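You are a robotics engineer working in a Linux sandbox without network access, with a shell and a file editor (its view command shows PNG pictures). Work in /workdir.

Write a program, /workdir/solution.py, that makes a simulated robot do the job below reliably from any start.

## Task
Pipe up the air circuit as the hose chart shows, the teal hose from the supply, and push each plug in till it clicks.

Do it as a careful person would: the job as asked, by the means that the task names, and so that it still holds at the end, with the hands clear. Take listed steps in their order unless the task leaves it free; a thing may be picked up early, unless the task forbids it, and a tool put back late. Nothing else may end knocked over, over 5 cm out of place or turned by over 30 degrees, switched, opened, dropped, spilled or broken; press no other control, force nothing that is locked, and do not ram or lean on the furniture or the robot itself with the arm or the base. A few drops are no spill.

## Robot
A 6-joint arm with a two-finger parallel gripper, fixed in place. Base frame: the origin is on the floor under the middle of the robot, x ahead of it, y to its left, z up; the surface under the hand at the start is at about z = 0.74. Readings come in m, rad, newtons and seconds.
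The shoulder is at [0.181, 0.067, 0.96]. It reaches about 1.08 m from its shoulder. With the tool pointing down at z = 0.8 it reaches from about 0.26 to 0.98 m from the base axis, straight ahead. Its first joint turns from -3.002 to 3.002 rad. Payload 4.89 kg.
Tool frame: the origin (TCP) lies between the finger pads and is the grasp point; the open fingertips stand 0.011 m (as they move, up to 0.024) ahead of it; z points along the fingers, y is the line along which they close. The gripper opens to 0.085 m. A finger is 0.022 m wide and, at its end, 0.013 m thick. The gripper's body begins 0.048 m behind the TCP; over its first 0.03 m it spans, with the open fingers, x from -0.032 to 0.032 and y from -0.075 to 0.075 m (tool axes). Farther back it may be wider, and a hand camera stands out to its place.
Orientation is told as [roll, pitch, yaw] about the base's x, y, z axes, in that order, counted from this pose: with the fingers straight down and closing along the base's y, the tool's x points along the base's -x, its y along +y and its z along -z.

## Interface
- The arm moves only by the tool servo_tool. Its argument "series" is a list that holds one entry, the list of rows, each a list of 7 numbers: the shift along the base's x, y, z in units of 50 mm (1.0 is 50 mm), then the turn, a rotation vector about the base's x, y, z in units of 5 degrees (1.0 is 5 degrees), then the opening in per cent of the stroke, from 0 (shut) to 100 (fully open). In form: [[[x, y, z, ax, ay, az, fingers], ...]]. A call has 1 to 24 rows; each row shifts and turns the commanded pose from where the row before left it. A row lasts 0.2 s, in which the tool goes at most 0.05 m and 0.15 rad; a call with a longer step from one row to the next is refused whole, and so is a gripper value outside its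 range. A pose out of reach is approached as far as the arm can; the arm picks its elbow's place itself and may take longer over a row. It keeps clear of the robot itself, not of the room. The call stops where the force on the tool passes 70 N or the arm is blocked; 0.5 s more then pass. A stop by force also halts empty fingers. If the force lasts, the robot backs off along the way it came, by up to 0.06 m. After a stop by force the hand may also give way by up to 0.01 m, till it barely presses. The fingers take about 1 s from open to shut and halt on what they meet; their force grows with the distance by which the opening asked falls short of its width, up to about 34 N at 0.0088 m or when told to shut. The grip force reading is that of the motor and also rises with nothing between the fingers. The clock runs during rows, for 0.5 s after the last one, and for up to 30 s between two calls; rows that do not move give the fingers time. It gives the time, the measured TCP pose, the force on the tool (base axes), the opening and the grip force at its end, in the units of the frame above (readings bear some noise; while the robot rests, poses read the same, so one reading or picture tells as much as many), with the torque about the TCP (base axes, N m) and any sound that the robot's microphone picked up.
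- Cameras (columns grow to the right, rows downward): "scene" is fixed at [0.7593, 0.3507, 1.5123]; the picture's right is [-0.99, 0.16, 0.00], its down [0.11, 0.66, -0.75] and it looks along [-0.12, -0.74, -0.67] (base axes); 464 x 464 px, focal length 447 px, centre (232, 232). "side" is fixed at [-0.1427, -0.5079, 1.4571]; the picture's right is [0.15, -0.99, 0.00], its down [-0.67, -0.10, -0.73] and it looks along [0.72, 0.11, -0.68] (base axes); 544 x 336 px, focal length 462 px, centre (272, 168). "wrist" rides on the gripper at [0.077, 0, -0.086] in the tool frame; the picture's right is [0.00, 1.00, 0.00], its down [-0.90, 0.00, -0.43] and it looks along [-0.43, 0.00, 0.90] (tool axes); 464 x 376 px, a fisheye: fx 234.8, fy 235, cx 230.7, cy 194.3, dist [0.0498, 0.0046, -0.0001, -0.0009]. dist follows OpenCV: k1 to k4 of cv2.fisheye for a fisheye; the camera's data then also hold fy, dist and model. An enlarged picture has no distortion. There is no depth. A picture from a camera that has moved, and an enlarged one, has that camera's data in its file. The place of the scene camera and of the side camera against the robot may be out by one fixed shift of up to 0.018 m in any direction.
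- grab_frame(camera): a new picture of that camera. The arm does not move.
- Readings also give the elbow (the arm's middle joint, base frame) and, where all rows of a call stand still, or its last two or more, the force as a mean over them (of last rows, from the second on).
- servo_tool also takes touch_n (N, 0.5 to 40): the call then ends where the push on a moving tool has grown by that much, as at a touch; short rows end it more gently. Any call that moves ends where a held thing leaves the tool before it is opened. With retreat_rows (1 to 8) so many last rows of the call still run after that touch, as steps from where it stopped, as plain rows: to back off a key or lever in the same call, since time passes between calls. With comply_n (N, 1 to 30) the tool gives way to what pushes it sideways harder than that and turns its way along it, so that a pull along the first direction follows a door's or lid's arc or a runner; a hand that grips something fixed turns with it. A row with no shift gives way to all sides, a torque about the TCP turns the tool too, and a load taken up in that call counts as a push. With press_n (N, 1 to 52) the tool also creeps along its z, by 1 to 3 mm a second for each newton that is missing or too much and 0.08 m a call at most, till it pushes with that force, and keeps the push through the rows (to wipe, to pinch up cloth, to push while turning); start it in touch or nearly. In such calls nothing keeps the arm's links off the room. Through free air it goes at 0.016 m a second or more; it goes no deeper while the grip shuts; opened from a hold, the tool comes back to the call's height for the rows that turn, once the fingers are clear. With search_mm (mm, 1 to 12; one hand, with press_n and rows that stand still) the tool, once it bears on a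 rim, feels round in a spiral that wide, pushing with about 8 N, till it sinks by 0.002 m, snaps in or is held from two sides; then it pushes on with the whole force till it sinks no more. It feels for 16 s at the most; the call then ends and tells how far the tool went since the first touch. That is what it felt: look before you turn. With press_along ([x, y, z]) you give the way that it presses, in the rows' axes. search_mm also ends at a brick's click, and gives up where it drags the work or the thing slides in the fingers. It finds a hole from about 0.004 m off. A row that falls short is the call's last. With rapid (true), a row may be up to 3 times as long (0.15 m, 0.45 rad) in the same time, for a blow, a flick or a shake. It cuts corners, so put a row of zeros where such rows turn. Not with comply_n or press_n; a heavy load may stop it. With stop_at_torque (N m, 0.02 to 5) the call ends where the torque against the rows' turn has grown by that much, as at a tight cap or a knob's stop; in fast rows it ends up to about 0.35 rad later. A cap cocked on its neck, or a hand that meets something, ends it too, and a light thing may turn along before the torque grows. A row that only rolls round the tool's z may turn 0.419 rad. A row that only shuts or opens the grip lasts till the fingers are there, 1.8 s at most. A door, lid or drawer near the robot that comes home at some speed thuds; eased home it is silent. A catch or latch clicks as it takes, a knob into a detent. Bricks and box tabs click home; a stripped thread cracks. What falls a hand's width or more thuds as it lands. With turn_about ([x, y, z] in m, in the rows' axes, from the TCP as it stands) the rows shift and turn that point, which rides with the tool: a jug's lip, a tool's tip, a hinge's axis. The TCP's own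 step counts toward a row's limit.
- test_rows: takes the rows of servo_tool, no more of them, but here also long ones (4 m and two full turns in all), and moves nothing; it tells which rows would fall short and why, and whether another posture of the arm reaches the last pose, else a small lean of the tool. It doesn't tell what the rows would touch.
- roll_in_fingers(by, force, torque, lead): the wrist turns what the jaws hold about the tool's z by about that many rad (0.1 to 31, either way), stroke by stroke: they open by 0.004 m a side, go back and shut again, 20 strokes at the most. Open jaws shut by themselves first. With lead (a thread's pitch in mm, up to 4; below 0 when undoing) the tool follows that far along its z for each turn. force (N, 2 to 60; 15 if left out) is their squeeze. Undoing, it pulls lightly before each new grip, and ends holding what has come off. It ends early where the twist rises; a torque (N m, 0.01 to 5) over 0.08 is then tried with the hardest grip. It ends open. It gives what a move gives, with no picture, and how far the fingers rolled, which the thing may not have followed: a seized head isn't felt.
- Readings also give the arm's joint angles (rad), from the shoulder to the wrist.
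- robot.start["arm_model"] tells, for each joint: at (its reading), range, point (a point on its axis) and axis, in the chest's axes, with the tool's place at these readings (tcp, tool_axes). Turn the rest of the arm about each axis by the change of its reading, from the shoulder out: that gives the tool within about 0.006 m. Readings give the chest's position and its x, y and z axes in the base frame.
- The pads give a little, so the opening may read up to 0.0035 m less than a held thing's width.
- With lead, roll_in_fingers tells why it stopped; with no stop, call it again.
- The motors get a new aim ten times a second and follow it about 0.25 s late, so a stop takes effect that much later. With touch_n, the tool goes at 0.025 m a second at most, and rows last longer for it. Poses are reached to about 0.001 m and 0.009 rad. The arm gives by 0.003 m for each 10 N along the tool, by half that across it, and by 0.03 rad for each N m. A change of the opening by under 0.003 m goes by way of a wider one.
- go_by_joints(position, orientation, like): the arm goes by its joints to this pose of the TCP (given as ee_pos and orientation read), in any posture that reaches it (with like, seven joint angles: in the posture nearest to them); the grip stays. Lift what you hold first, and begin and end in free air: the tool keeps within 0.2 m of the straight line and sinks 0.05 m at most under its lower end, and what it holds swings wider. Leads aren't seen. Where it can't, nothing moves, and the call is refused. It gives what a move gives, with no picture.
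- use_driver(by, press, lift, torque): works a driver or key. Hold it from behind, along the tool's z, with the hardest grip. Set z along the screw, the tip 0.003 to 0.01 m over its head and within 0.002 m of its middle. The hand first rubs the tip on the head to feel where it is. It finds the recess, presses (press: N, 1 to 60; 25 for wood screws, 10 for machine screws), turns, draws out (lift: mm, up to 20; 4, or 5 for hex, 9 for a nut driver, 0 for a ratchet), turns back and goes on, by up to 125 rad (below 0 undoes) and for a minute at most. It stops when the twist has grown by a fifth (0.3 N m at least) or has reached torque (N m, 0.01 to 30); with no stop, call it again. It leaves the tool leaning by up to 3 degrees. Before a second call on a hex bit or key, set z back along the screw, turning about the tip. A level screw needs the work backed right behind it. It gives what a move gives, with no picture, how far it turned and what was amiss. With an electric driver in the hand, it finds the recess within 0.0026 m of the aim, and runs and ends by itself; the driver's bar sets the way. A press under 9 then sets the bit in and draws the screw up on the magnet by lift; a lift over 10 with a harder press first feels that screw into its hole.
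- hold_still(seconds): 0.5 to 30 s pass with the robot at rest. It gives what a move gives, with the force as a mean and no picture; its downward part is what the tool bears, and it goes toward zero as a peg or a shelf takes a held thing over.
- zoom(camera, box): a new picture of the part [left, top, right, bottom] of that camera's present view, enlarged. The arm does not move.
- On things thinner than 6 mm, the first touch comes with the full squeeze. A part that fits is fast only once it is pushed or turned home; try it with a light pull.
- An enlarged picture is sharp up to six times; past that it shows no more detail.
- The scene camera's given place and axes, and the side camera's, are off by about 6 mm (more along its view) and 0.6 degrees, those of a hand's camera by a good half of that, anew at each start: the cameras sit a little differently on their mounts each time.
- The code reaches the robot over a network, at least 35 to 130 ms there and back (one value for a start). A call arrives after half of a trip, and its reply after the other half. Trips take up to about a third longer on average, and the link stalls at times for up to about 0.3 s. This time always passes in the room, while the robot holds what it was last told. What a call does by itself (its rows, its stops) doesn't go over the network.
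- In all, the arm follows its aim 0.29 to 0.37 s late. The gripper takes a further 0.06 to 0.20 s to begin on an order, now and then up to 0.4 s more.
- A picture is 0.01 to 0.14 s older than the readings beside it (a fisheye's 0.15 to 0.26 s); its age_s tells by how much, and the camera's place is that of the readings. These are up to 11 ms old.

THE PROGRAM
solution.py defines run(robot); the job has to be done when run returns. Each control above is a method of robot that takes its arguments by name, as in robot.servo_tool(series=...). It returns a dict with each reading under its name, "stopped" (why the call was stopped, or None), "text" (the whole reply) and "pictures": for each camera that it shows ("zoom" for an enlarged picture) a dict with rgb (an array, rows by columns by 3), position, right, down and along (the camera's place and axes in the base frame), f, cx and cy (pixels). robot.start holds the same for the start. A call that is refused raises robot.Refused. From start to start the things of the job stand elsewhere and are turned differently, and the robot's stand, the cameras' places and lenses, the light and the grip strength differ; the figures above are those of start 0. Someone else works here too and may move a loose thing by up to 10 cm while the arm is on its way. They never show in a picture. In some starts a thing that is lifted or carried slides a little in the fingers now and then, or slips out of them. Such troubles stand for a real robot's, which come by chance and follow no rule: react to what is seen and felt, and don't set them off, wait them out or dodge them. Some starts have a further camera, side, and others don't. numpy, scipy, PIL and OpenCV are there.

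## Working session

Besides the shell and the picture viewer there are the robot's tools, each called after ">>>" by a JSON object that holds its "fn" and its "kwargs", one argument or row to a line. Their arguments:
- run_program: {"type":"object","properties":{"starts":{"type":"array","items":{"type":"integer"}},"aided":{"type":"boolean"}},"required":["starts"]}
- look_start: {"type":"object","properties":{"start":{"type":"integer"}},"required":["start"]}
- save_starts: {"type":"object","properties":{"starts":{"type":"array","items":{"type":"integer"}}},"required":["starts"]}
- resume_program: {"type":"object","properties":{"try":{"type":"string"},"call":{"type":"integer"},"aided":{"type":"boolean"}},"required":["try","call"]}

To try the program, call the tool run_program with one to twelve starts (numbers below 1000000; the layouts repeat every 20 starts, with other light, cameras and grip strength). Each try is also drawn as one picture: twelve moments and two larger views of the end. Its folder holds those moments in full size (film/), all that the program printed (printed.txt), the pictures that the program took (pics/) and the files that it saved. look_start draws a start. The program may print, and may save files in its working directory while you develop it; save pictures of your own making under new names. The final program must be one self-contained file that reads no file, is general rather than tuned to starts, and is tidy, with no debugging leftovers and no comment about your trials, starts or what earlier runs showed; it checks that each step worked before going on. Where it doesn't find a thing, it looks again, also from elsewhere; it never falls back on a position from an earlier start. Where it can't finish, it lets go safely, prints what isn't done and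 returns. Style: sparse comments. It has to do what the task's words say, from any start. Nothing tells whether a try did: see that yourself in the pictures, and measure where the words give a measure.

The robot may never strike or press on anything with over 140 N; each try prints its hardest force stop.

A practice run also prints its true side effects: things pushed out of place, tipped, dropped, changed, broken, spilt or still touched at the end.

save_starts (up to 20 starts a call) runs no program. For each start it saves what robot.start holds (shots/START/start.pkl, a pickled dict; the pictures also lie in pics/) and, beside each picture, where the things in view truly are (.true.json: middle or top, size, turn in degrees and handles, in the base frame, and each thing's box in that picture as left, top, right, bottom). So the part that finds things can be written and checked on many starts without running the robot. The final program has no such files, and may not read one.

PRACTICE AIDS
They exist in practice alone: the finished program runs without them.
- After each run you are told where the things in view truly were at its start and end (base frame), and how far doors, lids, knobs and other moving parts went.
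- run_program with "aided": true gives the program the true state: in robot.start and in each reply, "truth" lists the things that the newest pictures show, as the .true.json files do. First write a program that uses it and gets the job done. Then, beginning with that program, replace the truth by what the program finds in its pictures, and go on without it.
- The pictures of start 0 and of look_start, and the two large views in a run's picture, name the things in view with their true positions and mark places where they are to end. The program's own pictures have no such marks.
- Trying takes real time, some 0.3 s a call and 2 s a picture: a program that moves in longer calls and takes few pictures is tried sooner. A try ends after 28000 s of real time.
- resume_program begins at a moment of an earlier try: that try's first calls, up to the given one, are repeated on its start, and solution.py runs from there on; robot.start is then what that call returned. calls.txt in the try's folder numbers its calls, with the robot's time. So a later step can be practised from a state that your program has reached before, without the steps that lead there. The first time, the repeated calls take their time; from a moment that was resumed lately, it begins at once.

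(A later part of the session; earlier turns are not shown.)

```bash
cd /workdir && ls && wc -l dev/p*.py && cat dev/p1_core.py dev/p2_board.py
```

```text
build.sh
dev
mont.py
pics
pv.py
resume.sh
runs
shots
show.sh
solution.py
start0
tmp
tr.sh
  311 dev/p1_core.py
  115 dev/p2_board.py
  253 dev/p3_plugs.py
  173 dev/p4_space.py
   98 dev/p5_chart.py
  202 dev/p6_plan.py
  270 dev/p7_job.py
  352 dev/p8_work.py
    2 dev/probe1.py
   33 dev/probe2.py
 1809 total
"""Pipes up the pneumatic trainer: four hoses, eight push-in plugs."""
import collections
import contextlib
import functools
import itertools

import cv2
import numpy as np
from scipy import ndimage
from scipy.optimize import least_squares
from scipy.spatial import cKDTree
from scipy.spatial.transform import Rotation

UP = np.array([0.0, 0.0, 1.0])
TOOL_DOWN = np.diag([-1.0, 1.0, -1.0])
CAMERA_AT = np.array([0.077, 0.0, -0.086])
CAMERA_AXES = np.array([[0.0, -0.9028, -0.43], [1.0, 0.0, 0.0], [0.0, -0.43, 0.9028]])
STROKE = 0.085
FIRST_JOINT_FREE = 1.86


class Trouble(Exception):
    """A step did not work out; the caller may look again and retry."""


# ---------------------------------------------------------------- geometry

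def unit(v):
    v = np.asarray(v, float)
    return v / (np.linalg.norm(v, axis=-1, keepdims=True) + 1e-12)


def norm(v):
    return np.linalg.norm(v, axis=-1)


def heading(angle):
    return np.array([np.cos(angle), np.sin(angle), 0.0])


def azimuth(v):
    return np.arctan2(v[1], v[0])


def angle_between(a, b):
    return np.arccos(np.clip(unit(a) @ unit(b), -1, 1))


def turn(rotvec):
    return Rotation.from_rotvec(rotvec).as_matrix()


def turn_between(a, b):
    return turn(unit(np.cross(a, b)) * angle_between(a, b))


def rotvec_to(R_from, R_to):
    return Rotation.from_matrix(R_to @ R_from.T).as_rotvec()


def frame(z, x):
    z = unit(z)
    x = unit(x - z * (z @ x))
    return np.column_stack([x, np.cross(z, x), z])


def flat(v):
    return v * np.array([1.0, 1.0, 0.0])


def at_height(p, z):
    return np.array([p[0], p[1], z])


def wrapped(angle):
    return (angle + np.pi) % (2 * np.pi) - np.pi


def stacked(poses):
    return tuple(np.array(a) for a in zip(*poses))


def lattice(centre, half, pitch):
    return centre + np.stack(np.meshgrid(*[np.arange(-h, h + 1e-9, pitch) for h in half]), -1).reshape(-1, 3)


def eased(count):
    speed = np.minimum(np.minimum(np.arange(1, count + 1), np.arange(count, 0, -1)), 3.0)
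    return np.cumsum(speed) / speed.sum()


# ---------------------------------------------------------------- arm

class Kinematics:
    """Closed-form kinematics of the arm in its elbow-up posture."""

    def __init__(self, start):
        model = start["arm_model"]
        used = [i for i, a in enumerate(model["axis"]) if np.any(a)]
        pts, axes = np.array(model["point"])[used], np.array(model["axis"])[used]
        self.range = np.array(model["range"])[used]
        self.origin = np.array(start["chest position"]) + pts[0]
        offs = (pts - pts[0]) @ axes[1]
        planar = pts - pts[0] - np.outer(offs, axes[1])
        self.upper_side, self.fore_side, self.wrist_side = offs[1], offs[2], offs[4]
        self.upper, self.fore = norm(np.diff(planar[1:4], axis=0))
        self.link = abs((pts[5] - pts[4]) @ axes[4])
        self.hand = abs((model["tcp"] - pts[4]) @ axes[5])

    def solve(self, p, R):
        """Joint angles, joint centres and the margin to the limits for N poses."""
        z = R[:, :, 2]
        wrist = p - self.hand * z
        w = wrist - self.origin
        rho = np.maximum(norm(w[:, :2]), self.wrist_side + 1e-6)
        q1 = np.arctan2(w[:, 1], w[:, 0]) - np.arcsin(self.wrist_side / rho)
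        er = np.column_stack([np.cos(q1), np.sin(q1), 0 * q1])
        et = np.cross(UP, er)
        q5 = np.arccos(np.clip(np.sum(z * et, 1), -1, 1))
        link = unit(np.cross(z, et))
        pitch = np.arctan2(-link[:, 2], np.sum(link * er, 1))
        w1 = w - self.link * link
        r, h = np.sum(w1 * er, 1), w1[:, 2]
        span = np.hypot(r, h)
        q3 = np.arccos(np.clip((span ** 2 - self.upper ** 2 - self.fore ** 2) / (2 * self.upper * self.fore), -1, 1))
        q2 = np.arctan2(r, h) - np.arctan2(self.fore * np.sin(q3), self.upper + self.fore * np.cos(q3))
        q4 = q2 + q3 - pitch
        x = R[:, :, 0]
        q6 = np.arctan2(np.sum(np.cross(-link, x) * z, 1), np.sum(-link * x, 1))
        q = np.column_stack([q1, q2, q3, q4, q5, q6])
        margin = np.minimum(q - self.range[:, 0], self.range[:, 1] - q).min(1)
        off_body = np.minimum.reduce([FIRST_JOINT_FREE - np.abs(q1), 2.73 - q3, 5 * np.maximum(r - 0.29, h + 0.075)])
        margin = np.minimum.reduce([margin, off_body, q3 - 0.22, q5 - 0.3, np.pi - 0.3 - q5, (rho - self.wrist_side - 0.08) * 5])
        elbow = self.origin + self.upper * (np.sin(q2)[:, None] * er + np.cos(q2)[:, None] * UP)
        fore_end = self.origin + r[:, None] * er + h[:, None] * UP
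        joints = dict(elbow=elbow + self.fore_side * et, fore_end=fore_end + self.fore_side * et,
                      wrist1=fore_end + self.wrist_side * et, wrist2=wrist, side=et, link=link)
        return q, joints, margin

    def orientation(self, q):
        er = heading(q[0])
        et = np.cross(UP, er)
        pitch = q[1] + q[2] - q[3]
        link = np.cos(pitch) * er - np.sin(pitch) * UP
        z = np.cos(q[4]) * et + np.sin(q[4]) * np.cross(et, link)
        return frame(z, turn(z * q[5]) @ -link)

    def between(self, p0, R0, p1, R1, by_joints=False, step=0.035, swing=0.12):
        """Eased poses on a straight line, turning the short way or as the wrist's joints would."""
        w = rotvec_to(R0, R1)
        q = self.solve(np.array([p0, p1]), np.array([R0, R1]))[0]
        amount = max(norm(w), np.abs(q[1] - q[0]).max() * by_joints)
        n = int(np.ceil(max(norm(p1 - p0) / step, amount / swing, 0.5) * 1.25))
        return [(p0 + (p1 - p0) * s, self.orientation(q[0] + (q[1] - q[0]) * s) if by_joints and s < 0.9999 else turn(w * s) @ R0)
                for s in eased(n)]


class View:
    """A picture with its camera. Hand-camera views follow the current mount calibration."""

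    def __init__(self, pic, mount=None):
        self.rgb = pic["rgb"]
        self.f, self.cx, self.cy = pic["f"], pic["cx"] - 0.5, pic["cy"] - 0.5
        self.dist = pic.get("dist")
        self.given_at = np.array(pic["position"], float)
        self.given_axes = Rotation.from_matrix(np.column_stack([pic["right"], pic["down"], pic["along"]])).as_matrix()
        self.set_mount(mount)

    def set_mount(self, mount):
        self.at, self.axes = self.given_at, self.given_axes
        if mount is not None:
            self.at = self.given_at + self.given_axes @ mount[:3] + mount[6:9]
            self.axes = self.given_axes @ turn(mount[3:6])

    def depth(self, P):
        return (P - self.at) @ self.axes[:, 2]

    def project(self, P):
        q = (P - self.at) @ self.axes
        if self.dist is None:
            xy = q[..., :2] / np.maximum(q[..., 2:], 1e-3)
        else:
            th = np.arctan2(norm(q[..., :2]), q[..., 2])
            bent = th * (1 + sum(k * th ** (2 * i + 2) for i, k in enumerate(self.dist)))
            xy = unit(q[..., :2]) * bent[..., None]
        return xy * self.f + [self.cx, self.cy]

    def ray(self, uv):
        xy = (np.asarray(uv, float) - [self.cx, self.cy]) / self.f
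        return unit(np.concatenate([xy, np.ones_like(xy[..., :1])], -1) @ self.axes.T)

    def on_level(self, uv, z):
        d = self.ray(uv)
        return self.at + d * (z - self.at[2]) / np.minimum(d[..., 2:], -1e-3)

    def inside(self, uv, border=0):
        h, w = self.rgb.shape[:2]
        return (uv[..., 0] >= border) & (uv[..., 0] <= w - 1 - border) & (uv[..., 1] >= border) & (uv[..., 1] <= h - 1 - border)


def sample(image, uv, channel=None):
    h, w = image.shape[:2]
    x, y = np.clip(uv[..., 0], 0, w - 1.001), np.clip(uv[..., 1], 0, h - 1.001)
    i, j = y.astype(int), x.astype(int)
    a, b = y - i, x - j
    depth = image.size // (h * w)
    at, values = (i * w + j) * depth + (0 if channel is None else channel), image.reshape(-1)
    upper = values[at] * (1 - b) + values[at + depth] * b
    lower = values[at + w * depth] * (1 - b) + values[at + (w + 1) * depth] * b
    return upper * (1 - a) + lower * a


class Arm:
    """Moves the tool, keeps the latest readings and takes pictures."""

    def __init__(self, robot):
        self.robot = robot
        self.kin = Kinematics(robot.start)
        self.sounds = []
        self.read(robot.start)
        self.aim_p, self.aim_R = self.p, self.R
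        self.opening = self.width
        self.lens = robot.start["pictures"]["wrist"]
        self.mount = np.zeros(9)
        self.mount[6:9] = self.p + self.R @ CAMERA_AT - self.lens["position"]

    def read(self, reply):
        self.p = np.array(reply["ee_pos"], float)
        self.R = Rotation.from_euler("xyz", reply["orientation"]).as_matrix() @ TOOL_DOWN
        self.force = np.array(reply.get("mean force", reply["force"]), float)
        self.width = reply["gripper_width"]
        self.stopped = reply.get("stopped")
        self.text = reply.get("text", "")
        self.sounds += [line for line in self.text.splitlines() if line.startswith("heard")]

    def heard(self, *words):
        """Whether one of these sounds has come since it was last asked for."""
        before = len(self.sounds)
        self.sounds = [line for line in self.sounds if not any(word in line for word in words)]
        return len(self.sounds) < before

    def send(self, rows, **options):
        grip = float(np.clip(100 * self.opening / STROKE, 0, 100))
        series = [[float(a) for a in (*(d / 0.05), *(np.degrees(w) / 5), grip)] for d, w in rows]
        self.read(self.robot.servo_tool(series=[series], **options))
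        for d, w in rows:
            self.aim_p, self.aim_R = self.aim_p + d, turn(w) @ self.aim_R
        cut = bool(self.stopped) or "out of reach" in self.text
        if cut or "press_n" in options:
            self.aim_p, self.aim_R = self.p, self.R
        return not cut

    def rows_through(self, poses):
        rows, p, R = [], self.aim_p, self.aim_R
        for p1, R1 in poses:
            d, w = p1 - p, rotvec_to(R, R1)
            n = int(max(1, np.ceil(norm(d) / 0.048), np.ceil(norm(w) / 0.14)))
            rows += [(d / n, w / n)] * n
            p, R = p1, R1
        return rows

    def follow(self, poses, rest=1, **options):
        """Runs through the poses, one row each. False if the arm was stopped on the way."""
        rows = self.rows_through(poses) + [(np.zeros(3), np.zeros(3))] * rest
        return all(self.send(rows[i:i + 24], **options) for i in range(0, len(rows), 24))

    def move(self, p, R=None, step=0.035, rest=1, **options):
        R = self.aim_R if R is None else R
        return self.follow(self.kin.between(self.aim_p, self.aim_R, np.asarray(p, float), R, step=step), rest, **options)

    def wait(self, rows=2):
        self.follow([], rows)

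    def set_opening(self, opening):
        self.opening = opening
        self.wait(3)

    def trim(self, p, R, within=0.0008, tries=3):
        """Removes what the servo left of the way to a pose."""
        for _ in range(tries):
            d, w = p - self.p, rotvec_to(self.R, R)
            if norm(d) < within and norm(w) < 0.015:
                break
            self.follow([(self.aim_p + 0.8 * d, turn(w * (norm(w) > 0.012)) @ self.aim_R)], 2)
        self.aim_p, self.aim_R = self.p, self.R

    def zoom(self, target, radius):
        """An enlarged hand-camera picture of a ball round the target."""
        axes = self.R @ CAMERA_AXES
        lens = View({**self.lens, "position": self.p + self.R @ CAMERA_AT,
                     "right": axes[:, 0], "down": axes[:, 1], "along": axes[:, 2]})
        u, v = lens.project(target)
        h, w = lens.rgb.shape[:2]
        half = np.clip(lens.f * np.arctan(radius / norm(target - lens.at)), 36, h / 2 - 8)
        u, v = np.clip(u, half, w - half), np.clip(v, half, h - half)
        reply = self.robot.zoom(camera="wrist", box=[int(round(a)) for a in (u - half, v - half, u + half, v + half)])
        view = View(reply["pictures"]["zoom"], self.mount)
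        view.tool_p, view.tool_R, view.opening = self.p, self.R, self.width
        return view


def looking_pose(target, away, distance, side):
    """Tool pose with the camera at that distance and bearing, the target clear above the fingers."""
    sight = unit([-0.19, 0.0, 0.98])
    R = frame(-away, side) @ frame(sight, np.array([1.0, 0.0, 0.0])).T
    return target + distance * unit(away) - R @ CAMERA_AT, R


def bearing(az, elevation):
    return np.cos(elevation) * heading(az) + np.sin(elevation) * UP



# ---------------------------------------------------------------- board

SOCKETS = {"B": (-0.045, 0.0), "A": (0.0, 0.0), "P": (0.045, 0.0), "AIR": (0.135, 0.0),
           "PULL": (-0.115, -0.09), "PUSH": (-0.015, -0.09), "OUT": (0.06, -0.09), "IN": (0.13, -0.09)}
LAYOUT = np.array([(u, v, 0.0) for u, v in SOCKETS.values()])
SOCKET_HEIGHT = 0.0725


class Board:
    """The trainer's frame: origin in the mouth of socket A, x along the valve, y to the front."""

    def __init__(self, origin, yaw):
        self.origin, self.yaw = origin, yaw
        self.axes = turn(UP * yaw)
        self.along, self.front = self.axes[:, 0], self.axes[:, 1]
        self.sockets = dict(zip(SOCKETS, self.place(LAYOUT)))
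        self.middle = self.place(LAYOUT.mean(0))
        self.table = origin[2] - SOCKET_HEIGHT

    def place(self, local):
        return self.origin + np.asarray(local, float) @ self.axes.T

    def local(self, P):
        return (P - self.origin) @ self.axes


def plan_view(view, centre, half, z, pitch):
    """The picture laid onto a level plane, and the place of each of its pixels."""
    t = np.arange(-half, half, pitch)
    P = np.stack([*np.meshgrid(centre[0] + t, centre[1] + t), np.full((len(t), len(t)), z)], -1)
    return warp(view, P), P


def warp(view, P):
    uv = view.project(P).astype(np.float32)
    return cv2.remap(view.rgb.astype(np.float32), uv[..., 0], uv[..., 1], cv2.INTER_LINEAR)


def blueness(rgb):
    return np.clip((rgb[..., 2] - rgb[..., 1]) / (rgb[..., 2] + 25), 0, 0.45) / 0.45


def ring_candidates(view, centre, z):
    rgb, P = plan_view(view, centre, 0.36, z, 0.001)
    r = norm(np.mgrid[-16:17, -16:17].T)

    def mean_over(image, r0, r1):
        kernel = ((r >= r0) & (r <= r1)).astype(np.float32)
        return cv2.filter2D(image, -1, kernel / kernel.sum())
    blue = blueness(rgb)
    ring = mean_over(blue, 4.5, 7.5)
    hole = 1 - (mean_over(rgb[..., 2], 0, 2.5) + 5) / (mean_over(rgb[..., 2], 4.5, 7.5) + 5)
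    score = ring - 1.5 * mean_over(blue, 11, 15) + 0.5 * np.minimum(hole, 0.4) * (ring > 0.2)
    peaks = (score == ndimage.maximum_filter(score, 25)) & (score > 0.2) & (hole > 0.04)
    return P[peaks], score[peaks]


def spot_board(view, centre):
    """The board whose sockets best match the blue rings in a view from above, or None."""
    P, score = ring_candidates(view, centre, centre[2])
    best, board = 2.5, None
    for i, j in itertools.permutations(range(len(P)), 2):
        if abs(norm(P[i] - P[j]) - norm(LAYOUT[2] - LAYOUT[0])) < 0.008:
            guess = Board((P[i] + P[j]) / 2, azimuth(P[j] - P[i]))
            near = norm(guess.place(LAYOUT)[:, None] - P) < 0.005 + 0.1 * norm(LAYOUT)[:, None]
            if near.any(1).sum() >= 6 and (score * near).max(1).sum() > best:
                best, board = (score * near).max(1).sum(), guess
    return board


def ring_centre(view, near, reach):
    """Pixel of the middle of the socket mouth close to a point, or None."""
    pitch = 0.00025
    if not view.inside(view.project(near), 8) or view.depth(near) < 0.05:
        return None
    rgb, P = plan_view(view, near, reach + 0.008, near[2], pitch)
    r = norm(np.mgrid[-28:29, -28:29].T) * pitch
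    collar, mouth = (r > 0.0046) & (r < 0.0066), r < 0.0040
    kernel = (collar / collar.sum() - mouth / mouth.sum()).astype(np.float32)
    score = cv2.matchTemplate(blueness(rgb), kernel, cv2.TM_CCORR)
    _, best, _, (j, i) = cv2.minMaxLoc(score)
    if best < 0.3 or not (0 < i < score.shape[0] - 1 and 0 < j < score.shape[1] - 1):
        return None
    di, dj = ndimage.center_of_mass(np.clip(score - 0.8 * best, 0, None))
    return view.project(P[28, 28] + pitch * np.array([dj, di, 0]))


def reading_offset(views):
    """Shift from the frame of the camera's stated place to that of the tool readings."""
    A = np.vstack([np.hstack([v.tool_R, np.eye(3)]) for v in views])
    b = np.concatenate([v.tool_p - v.given_at for v in views])
    return np.linalg.lstsq(A, b, rcond=None)[0][3:]


def calibrate(views, board, mount):
    """Fits the board's place and the camera's mount to the socket rings in the views."""
    for reach in (0.014, 0.004):
        for v in views:
            v.set_mount(mount)
        seen = [(v, k, ring_centre(v, s, reach)) for v in views for k, s in enumerate(board.place(LAYOUT))]
        seen = [o for o in seen if o[2] is not None]
        if len(seen) < 6:
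            raise Trouble("too few sockets in sight")

        def misfit(x):
            for v in views:
                v.set_mount(np.r_[x[:6], mount[6:]])
            S = Board(x[6:9], x[9]).place(LAYOUT)
            return np.r_[np.ravel([(v.project(S[k]) - uv) / 0.25 for v, k, uv in seen]), x[:3] / 0.004, x[3:6] / 0.008]
        x = least_squares(misfit, np.r_[mount[:6], board.origin, board.yaw], loss="soft_l1", x_scale=0.001).x
        error = norm(misfit(x)[:-6].reshape(-1, 2)) * 0.25
        board, mount = Board(x[6:9], x[9]), np.r_[x[:6], mount[6:]]
    return board, mount, error
```

```bash
cd /workdir && cat dev/p3_plugs.py
```

```text
# ---------------------------------------------------------------- plugs and hoses in pictures

PLUG_RADIUS, BODY, TIP, TAIL = 0.0075, 0.013, 0.026, 0.019
HOSE_RADIUS, HOSE_LENGTH = 0.003, 0.288
LIGHT, DARK, WARM, YELLOW, TEAL, COOL = range(6)
HOSE_CHANNELS = {"yellow": (YELLOW, WARM), "teal": (TEAL, COOL)}


class Plug:
    """Middle of the black body, direction of the tip, and the hose as far as it is known."""

    def __init__(self, centre, way, colour, score=0.0):
        self.centre, self.way, self.colour, self.score = centre, way, colour, score
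        self.tip, self.tail = centre + TIP * way, centre - TAIL * way
        self.hose = self.tail - np.outer(np.arange(0, 0.03, 0.005), way)
        self.mate, self.views = None, []

    def bend(self, wrist):
        """Angle from the wrist to the side that the hose curls to, anticlockwise once the plug points down."""
        ahead = unit(np.diff(self.hose, axis=0))
        side = np.sum(ahead[:len(ahead) * 3 // 4], 0)
        return np.arctan2(np.cross(side, wrist) @ self.way, side @ frame(self.way, wrist)[:, 0])

    def curl(self):
        """How far the hose lies over to the mate's side. With little, the mate would hang right under this plug."""
        return (self.hose.mean(0) - self.centre) @ frame(self.way, self.hose[-1] - self.centre)[:, 0]


def ramp(x, low, high):
    return np.clip((x - low) / (high - low), 0, 1)


def colour_maps(view, grey):
    """Channels of a picture, with the table's grey as the white point."""
    c = view.rgb.astype(np.float32) / np.float32(grey)
    r, g, b, top = c[..., 0], c[..., 1], c[..., 2], c.max(-1)
    warm = (np.minimum(r, 1.3 * g) - b) / (top + 0.15)
    cool = (np.minimum(g, b) - r) / (top + 0.1) * ramp(g / (b + 0.02), 0.6, 0.72)
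    yellow, teal = ramp(warm, 0.18, 0.42), ramp(cool, 0.12, 0.32)
    dark = ramp(top, 0.62, 0.42) * (1 - np.maximum(yellow, teal))
    return np.dstack([np.log(c.mean(-1) + 0.25), dark, np.maximum(warm, 0), yellow, teal, np.maximum(cool, 0)])


def plug_probes(colour, gap):
    """Weighted sample points on a plug: along, across, toward the camera as seen from behind
    and from ahead, channel, weight. Edges are pairs of points that far (mm) to either side."""
    hue, tint = HOSE_CHANNELS[colour]
    areas, edges = [], []

    def edge(s, a, behind, ahead, ds, da, channel, weight):
        for k in (1, -1):
            edges.append((s + k * gap * ds, a + k * gap * da, behind, ahead, channel, k * weight))
    for side in (1, -1):
        for s in (-10, -5, 0, 5, 10):
            areas.append((s, 4.5 * side, 6, 6, DARK, 0.025))
            edge(s, 7.45 * side, 0, 0, 0, side, LIGHT, 0.04)
        for s in (-15, -17.5):
            areas.append((s, 3 * side, 5, 5, YELLOW, 0.06))
            edge(s, 5.9 * side, 0, 0, 0, side, WARM, -0.05)
        for s in (-22, -25, -28):
            areas += [(s, side, 3, 3, hue, 0.04), (s, 7 * side, 0, 0, hue, -0.03)]
            edge(s, 3 * side, 0, 0, 0, side, tint, -0.05)
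        for s in (16, 20):
            areas.append((s, side, 3, 3, DARK, -0.03))
        areas.append((0, 4 * side, 6, 6, YELLOW, -0.05))
        edge(12.9, 1.5 * side, 6.6, 3.2, 1, 0, LIGHT, 0.05)
        edge(12.8, 5.2 * side, 4.6, -4.6, 1, 0, LIGHT, 0.04)
        for a in (1, 3.5):
            edge(-13, a * side, 5.5 - a / 3, 6.8 - a / 4, -1, 0, WARM, 0.07)
    return np.array(areas), np.array(edges)


def probe_values(view, centres, ways, probes):
    sight = unit(view.at - centres)
    across = unit(np.cross(ways, sight))
    toward = np.cross(across, ways)
    lift = np.where(1000 * np.sum((view.at - centres) * ways, 1)[:, None] < probes[:, 0], probes[:, 2], probes[:, 3])
    P = centres[:, None] + 0.001 * (probes[:, :1] * ways[:, None] + probes[:, 1:2] * across[:, None] + lift[..., None] * toward[:, None])
    return sample(view.maps, view.project(P), probes[:, 4].astype(int)) * probes[:, 5]


def match_plug(views, centres, ways, colour, gap):
    """How well each view shows a plug at each of these poses."""
    probes = np.vstack(plug_probes(colour, gap))
    return np.array([probe_values(v, centres, ways, probes).sum(1) for v in views])


def outline_probes():
    """Points on a plug's outline as in plug_probes, with the normal and the sign of the step in light, if known."""
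    rows = [(s, 3.43, 0, 0, 0, 1, 0) for s in (15.5, 16.3, 17.1, 17.9, 18.7, 19.5, 23, 23.8)]
    rows += [(26.2, 0.7, 2, -2, 1, 0, 0), (25.4, 3.05, 0, 0, 0.6, 0.8, 0), (-18.8, 4.2, -3, 3, -1, 0, 0), (-18.8, 1.2, 2.8, 5.2, -1, 0, 0)]
    rows += [(13, a, np.sqrt(6.6 ** 2 - a * a), np.sqrt(3.43 ** 2 - a * a), 1, 0, 1) for a in (0.5, 1.5, 2.5)]
    rows += [(13, a, np.sqrt(6.6 ** 2 - a * a), -np.sqrt(6.6 ** 2 - a * a), 1, 0, 1) for a in (4.3, 5.3)]
    rows += [(-13.45, a, np.sqrt(5.8 ** 2 - a * a), np.sqrt(5.4 ** 2 - a * a), -1, 0, 1) for a in (0.8, 2.2, 3.6)]
    rows += [(s, 2.98, 0, 0, 0, 1, 0) for s in (-20.3, -21.3)] + [(12.6, 7.05, 0, 0, 0.7, 0.7, 1), (-12.6, 6.85, 0, 0, -0.7, 0.7, 1)]
    rows += [(s, 7.35, 0, 0, 0, 1, 1) for s in (3, 5, 7, 9, 11)]
    return np.array([np.multiply(row, [1, side, 1, 1, 1, side, 1]) for row in rows for side in (1, -1)])


def match_held(view, centres, ways, colour, gap):
    """How well a close view shows the outline of a plug, given in the tool frame, where the pads leave it clear."""
    rim = outline_probes()
    P = centres[:, None] + 0.001 * rim[:, :1] * ways[:, None]
    clear = (np.abs(rim[:, 1]) < 7.2) | (np.cross(P - CAMERA_AT, [PAD_HALF, 0, PAD_END] - CAMERA_AT)[..., 1] > 0)
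    centres, ways = view.tool_p + centres @ view.tool_R.T, ways @ view.tool_R.T
    outer, inner = (probe_values(view, centres, ways, np.column_stack([rim[:, :2] + k * rim[:, 4:6], rim[:, 2:4], [(LIGHT, 1)] * len(rim)]))
                    for k in (gap, -gap))
    step = np.where(rim[:, 6], outer - inner, np.abs(outer - inner))
    areas = plug_probes(colour, gap)[0]
    return 0.03 * np.sum(clear * step / np.sqrt(np.abs(step) + 0.03), 1) + probe_values(view, centres, ways, areas).sum(1)


def agreed(values):
    """Mean over the views, the worst of them counting less: something may stand in the way there."""
    weights = np.clip(np.arange(len(values)) + 2 - len(values) / 2, 0, 1)
    return np.tensordot(weights / weights.sum(), np.sort(values, 0), 1)


def maximise(score, spread, rounds=10, count=160):
    """Cross-entropy search round zero."""
    rng = np.random.default_rng(0)
    mean, cov = np.zeros(len(spread)), np.diag(np.square(spread))
    for _ in range(rounds):
        x = rng.multivariate_normal(mean, cov, count)
        best = x[np.argsort(-score(x))[:count // 8]]
        cov = 0.75 * (best - mean).T @ (best - mean) / len(best) + 0.25 * cov
        mean = best.mean(0)
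    return mean


def refine_plug(views, plug, shift=0.002, tilt=0.15):
    """Best fit near a plug's pose. One that lies level in a single view keeps its height."""
    free = np.array([1, 1, len(views) > 1 or plug.way[2] != 0], float)
    pixel = 1000 * min(v.depth(plug.centre) / v.f for v in views)
    centre, way = plug.centre, plug.way
    for gap, scale in ((max(1.5, pixel), 1.0), (max(0.5, 0.8 * pixel), 0.3)):
        def poses(x):
            return centre + x[..., :3] * free, unit(way + x[..., 3:] * free)

        def score(x):
            return agreed(match_plug(views, *poses(x), plug.colour, gap)) - 2 * (x[:, 3:] @ way) ** 2
        centre, way = poses(maximise(score, scale * np.repeat([shift, tilt], 3)))
    return Plug(centre, way, plug.colour, agreed(match_plug(views, centre[None], way[None], plug.colour, max(1.5, pixel)))[0])


def refine_held(view, held):
    """The plug in the tool frame as a close picture shows it. Depth and tilt show little, so they change reluctantly."""
    slant, sight = np.arctan2(held.way[0], held.way[2]), unit(held.centre - CAMERA_AT)
    axes = np.array([np.cross([0, 1, 0], sight), sight, [0, 1, 0]])

    def poses(x):
        tilt = slant + x[..., 3]
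        return held.centre + x[..., :3] @ axes, np.stack([np.sin(tilt), 0 * tilt, np.cos(tilt)], -1)

    def score(x, gap):
        return match_held(view, *poses(x), held.colour, gap) - 0.2 * np.tanh(norm(x / [0.03, 0.012, 0.01, 0.3]))
    grid = np.array(list(itertools.product(np.arange(-0.014, 0.018, 0.001), np.arange(-0.021, 0.016, 0.003), [0], np.arange(-0.6, 0.7, 0.15))))
    rough, fits = score(grid, 0.9), []
    for _ in range(4):
        x = grid[rough.argmax()]
        rough[norm((grid - x) / [0.004, 0.008, 1, 0.35]) < 1] = -9
        for gap, spread in ((0.5, [0.0007, 0.003, 0.0005, 0.1]), (0.22, [0.0002, 0.0015, 0.0001, 0.05])):
            x = x + maximise(lambda d: score(x + d, gap), spread, 8)
        fits.append(x)
    x = max(fits, key=lambda x: score(x[None], 0.22)[0])
    centre, way = poses(x)
    return Plug(centre * [1, 0, 1], way, held.colour, match_held(view, centre[None], way[None], held.colour, 0.22)[0])


def directions(count):
    k = np.arange(count) + 0.5
    z, a = 1 - 2 * k / count, 2.39996 * k
    return np.column_stack([np.sqrt(1 - z * z) * np.cos(a), np.sqrt(1 - z * z) * np.sin(a), z])


def find_plugs(views, places, ways, colours, most=6, least=0.62):
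    """Plugs whose brass nut lies at one of the places, best first."""
    def seen(P, channel):
        return agreed([sample(v.maps, v.project(P), channel) * v.inside(v.project(P)) for v in views])
    nuts = places[seen(places, YELLOW) > 0.55]
    near_dark = agreed([sample(cv2.dilate(v.maps[..., DARK], np.ones((k, k))), v.project(nuts))
                        for v in views for k in [int(0.016 * v.f / v.depth(places.mean(0))) | 1]])
    nuts = nuts[near_dark > 0.6]
    nuts = nuts[::len(nuts) // 6000 + 1]
    body = seen(nuts[:, None] + 0.009 * ways, DARK) + seen(nuts[:, None] + 0.022 * ways, DARK)
    guesses = []
    for colour in colours:
        rough = body + seen(nuts[:, None] - 0.009 * ways, HOSE_CHANNELS[colour][0])
        order = np.argsort(-rough, axis=None)[:24000 // len(views)]
        i, j = np.unravel_index(order[rough.flat[order] > 1.9], rough.shape)
        centres = nuts[i] + 0.016 * ways[j]
        scores = agreed(match_plug(views, centres, ways[j], colour, 2.0))
        guesses += [(s, c, w, colour) for s, c, w in zip(scores, centres, ways[j]) if s > least - 0.2]
    tried, plugs = [], []
    for _, centre, way, colour in sorted(guesses, key=lambda g: -g[0]):
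        if len(tried) < 2 * most and all(norm(centre - c) > 0.009 for c in tried):
            tried.append(centre)
            plugs.append(refine_plug(views, Plug(centre, way, colour)))
    plugs.sort(key=lambda p: -p.score)
    return [p for k, p in enumerate(plugs) if p.score > least and all(norm(p.centre - q.centre) > 0.011 for q in plugs[:k])][:most]


def trace_hose(views, plug, ends):
    """Follows a hose from its plug. Gives the line, and (cost, line) for each of the ends that it reaches."""
    step, hue = 0.005, HOSE_CHANNELS[plug.colour][0]
    if len(views) == 1:
        bends = np.column_stack([np.linspace(-0.48, 0.48, 9), np.zeros(9)])
    else:
        bends = np.array([(0, 0)] + [(r * np.cos(a + r), r * np.sin(a + r)) for r in (0.13, 0.33) for a in np.arange(6) * np.pi / 3])
    paths, ahead, costs = plug.tail[None, None], -plug.way[None], np.zeros(1)
    line, reached, spread = plug.hose, {}, np.reshape([-0.002, 0, 0.002], (3, 1, 1))
    for k in range(int(1.2 * HOSE_LENGTH / step)):
        left = unit(np.cross(UP + 1e-3 * (len(views) - 1), ahead))
        ahead = unit(ahead[:, None] + bends[:, :1] * left[:, None] + bends[:, 1:] * np.cross(ahead, left)[:, None]).reshape(-1, 3)
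        heads = np.repeat(paths[:, -1], len(bends), 0) + step * ahead
        on = agreed([sample(v.maps, v.project(heads + spread * unit(np.cross(v.at - heads, ahead))), hue).mean(0) for v in views])
        costs = (costs[:, None] + 4 * norm(bends) ** 2).ravel() + 1 - on
        order = np.argsort(costs)[:800]
        cells = np.round(np.column_stack([heads[order] / 0.0015, ahead[order] / 0.15]))
        keep = order[np.sort(np.unique(cells, axis=0, return_index=True)[1])[:150]]
        paths = np.concatenate([paths[keep // len(bends)], heads[keep, None]], 1)
        ahead, costs = ahead[keep], costs[keep]
        if costs[0] > 8 + 0.3 * k:
            break
        if costs[0] < 2 + 0.2 * k and k * step < HOSE_LENGTH:
            line = paths[0]
        for end in ends if k * step > 0.85 * HOSE_LENGTH else []:
            total = costs + 10 * (1 - ahead @ end.way) + (norm(paths[:, -1] - end.tail) / 0.003) ** 2
            if total.min() < reached.get(end, (24,))[0]:
                reached[end] = total.min(), paths[total.argmin()]
    return line, reached


def with_hoses(views, plugs):
    """Those of the plugs that have a hose on them, paired up where both ends show."""
    pairs, kept = [], []
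    for plug in plugs:
        plug.views = views
        plug.hose, reached = trace_hose(views, plug, [p for p in plugs if p is not plug and p.colour == plug.colour])
        pairs += [(cost - 20 * (plug.score + end.score), line, plug, end) for end, (cost, line) in reached.items()]

    def is_new(plug, line):
        return plug not in kept and all(np.mean(norm(line[:, None] - p.hose).min(1) < 0.004) < 0.4 for p in kept)
    for _, line, a, b in sorted(pairs, key=lambda pair: pair[0]):
        if is_new(a, line) and is_new(b, line):
            a.mate, b.mate, a.hose, b.hose = b, a, line, line[::-1]
            kept += [a, b]
    for plug in plugs:
        if plug.score > 0.9 and len(plug.hose) > 30 and is_new(plug, plug.hose):
            kept.append(plug)
    return kept
```

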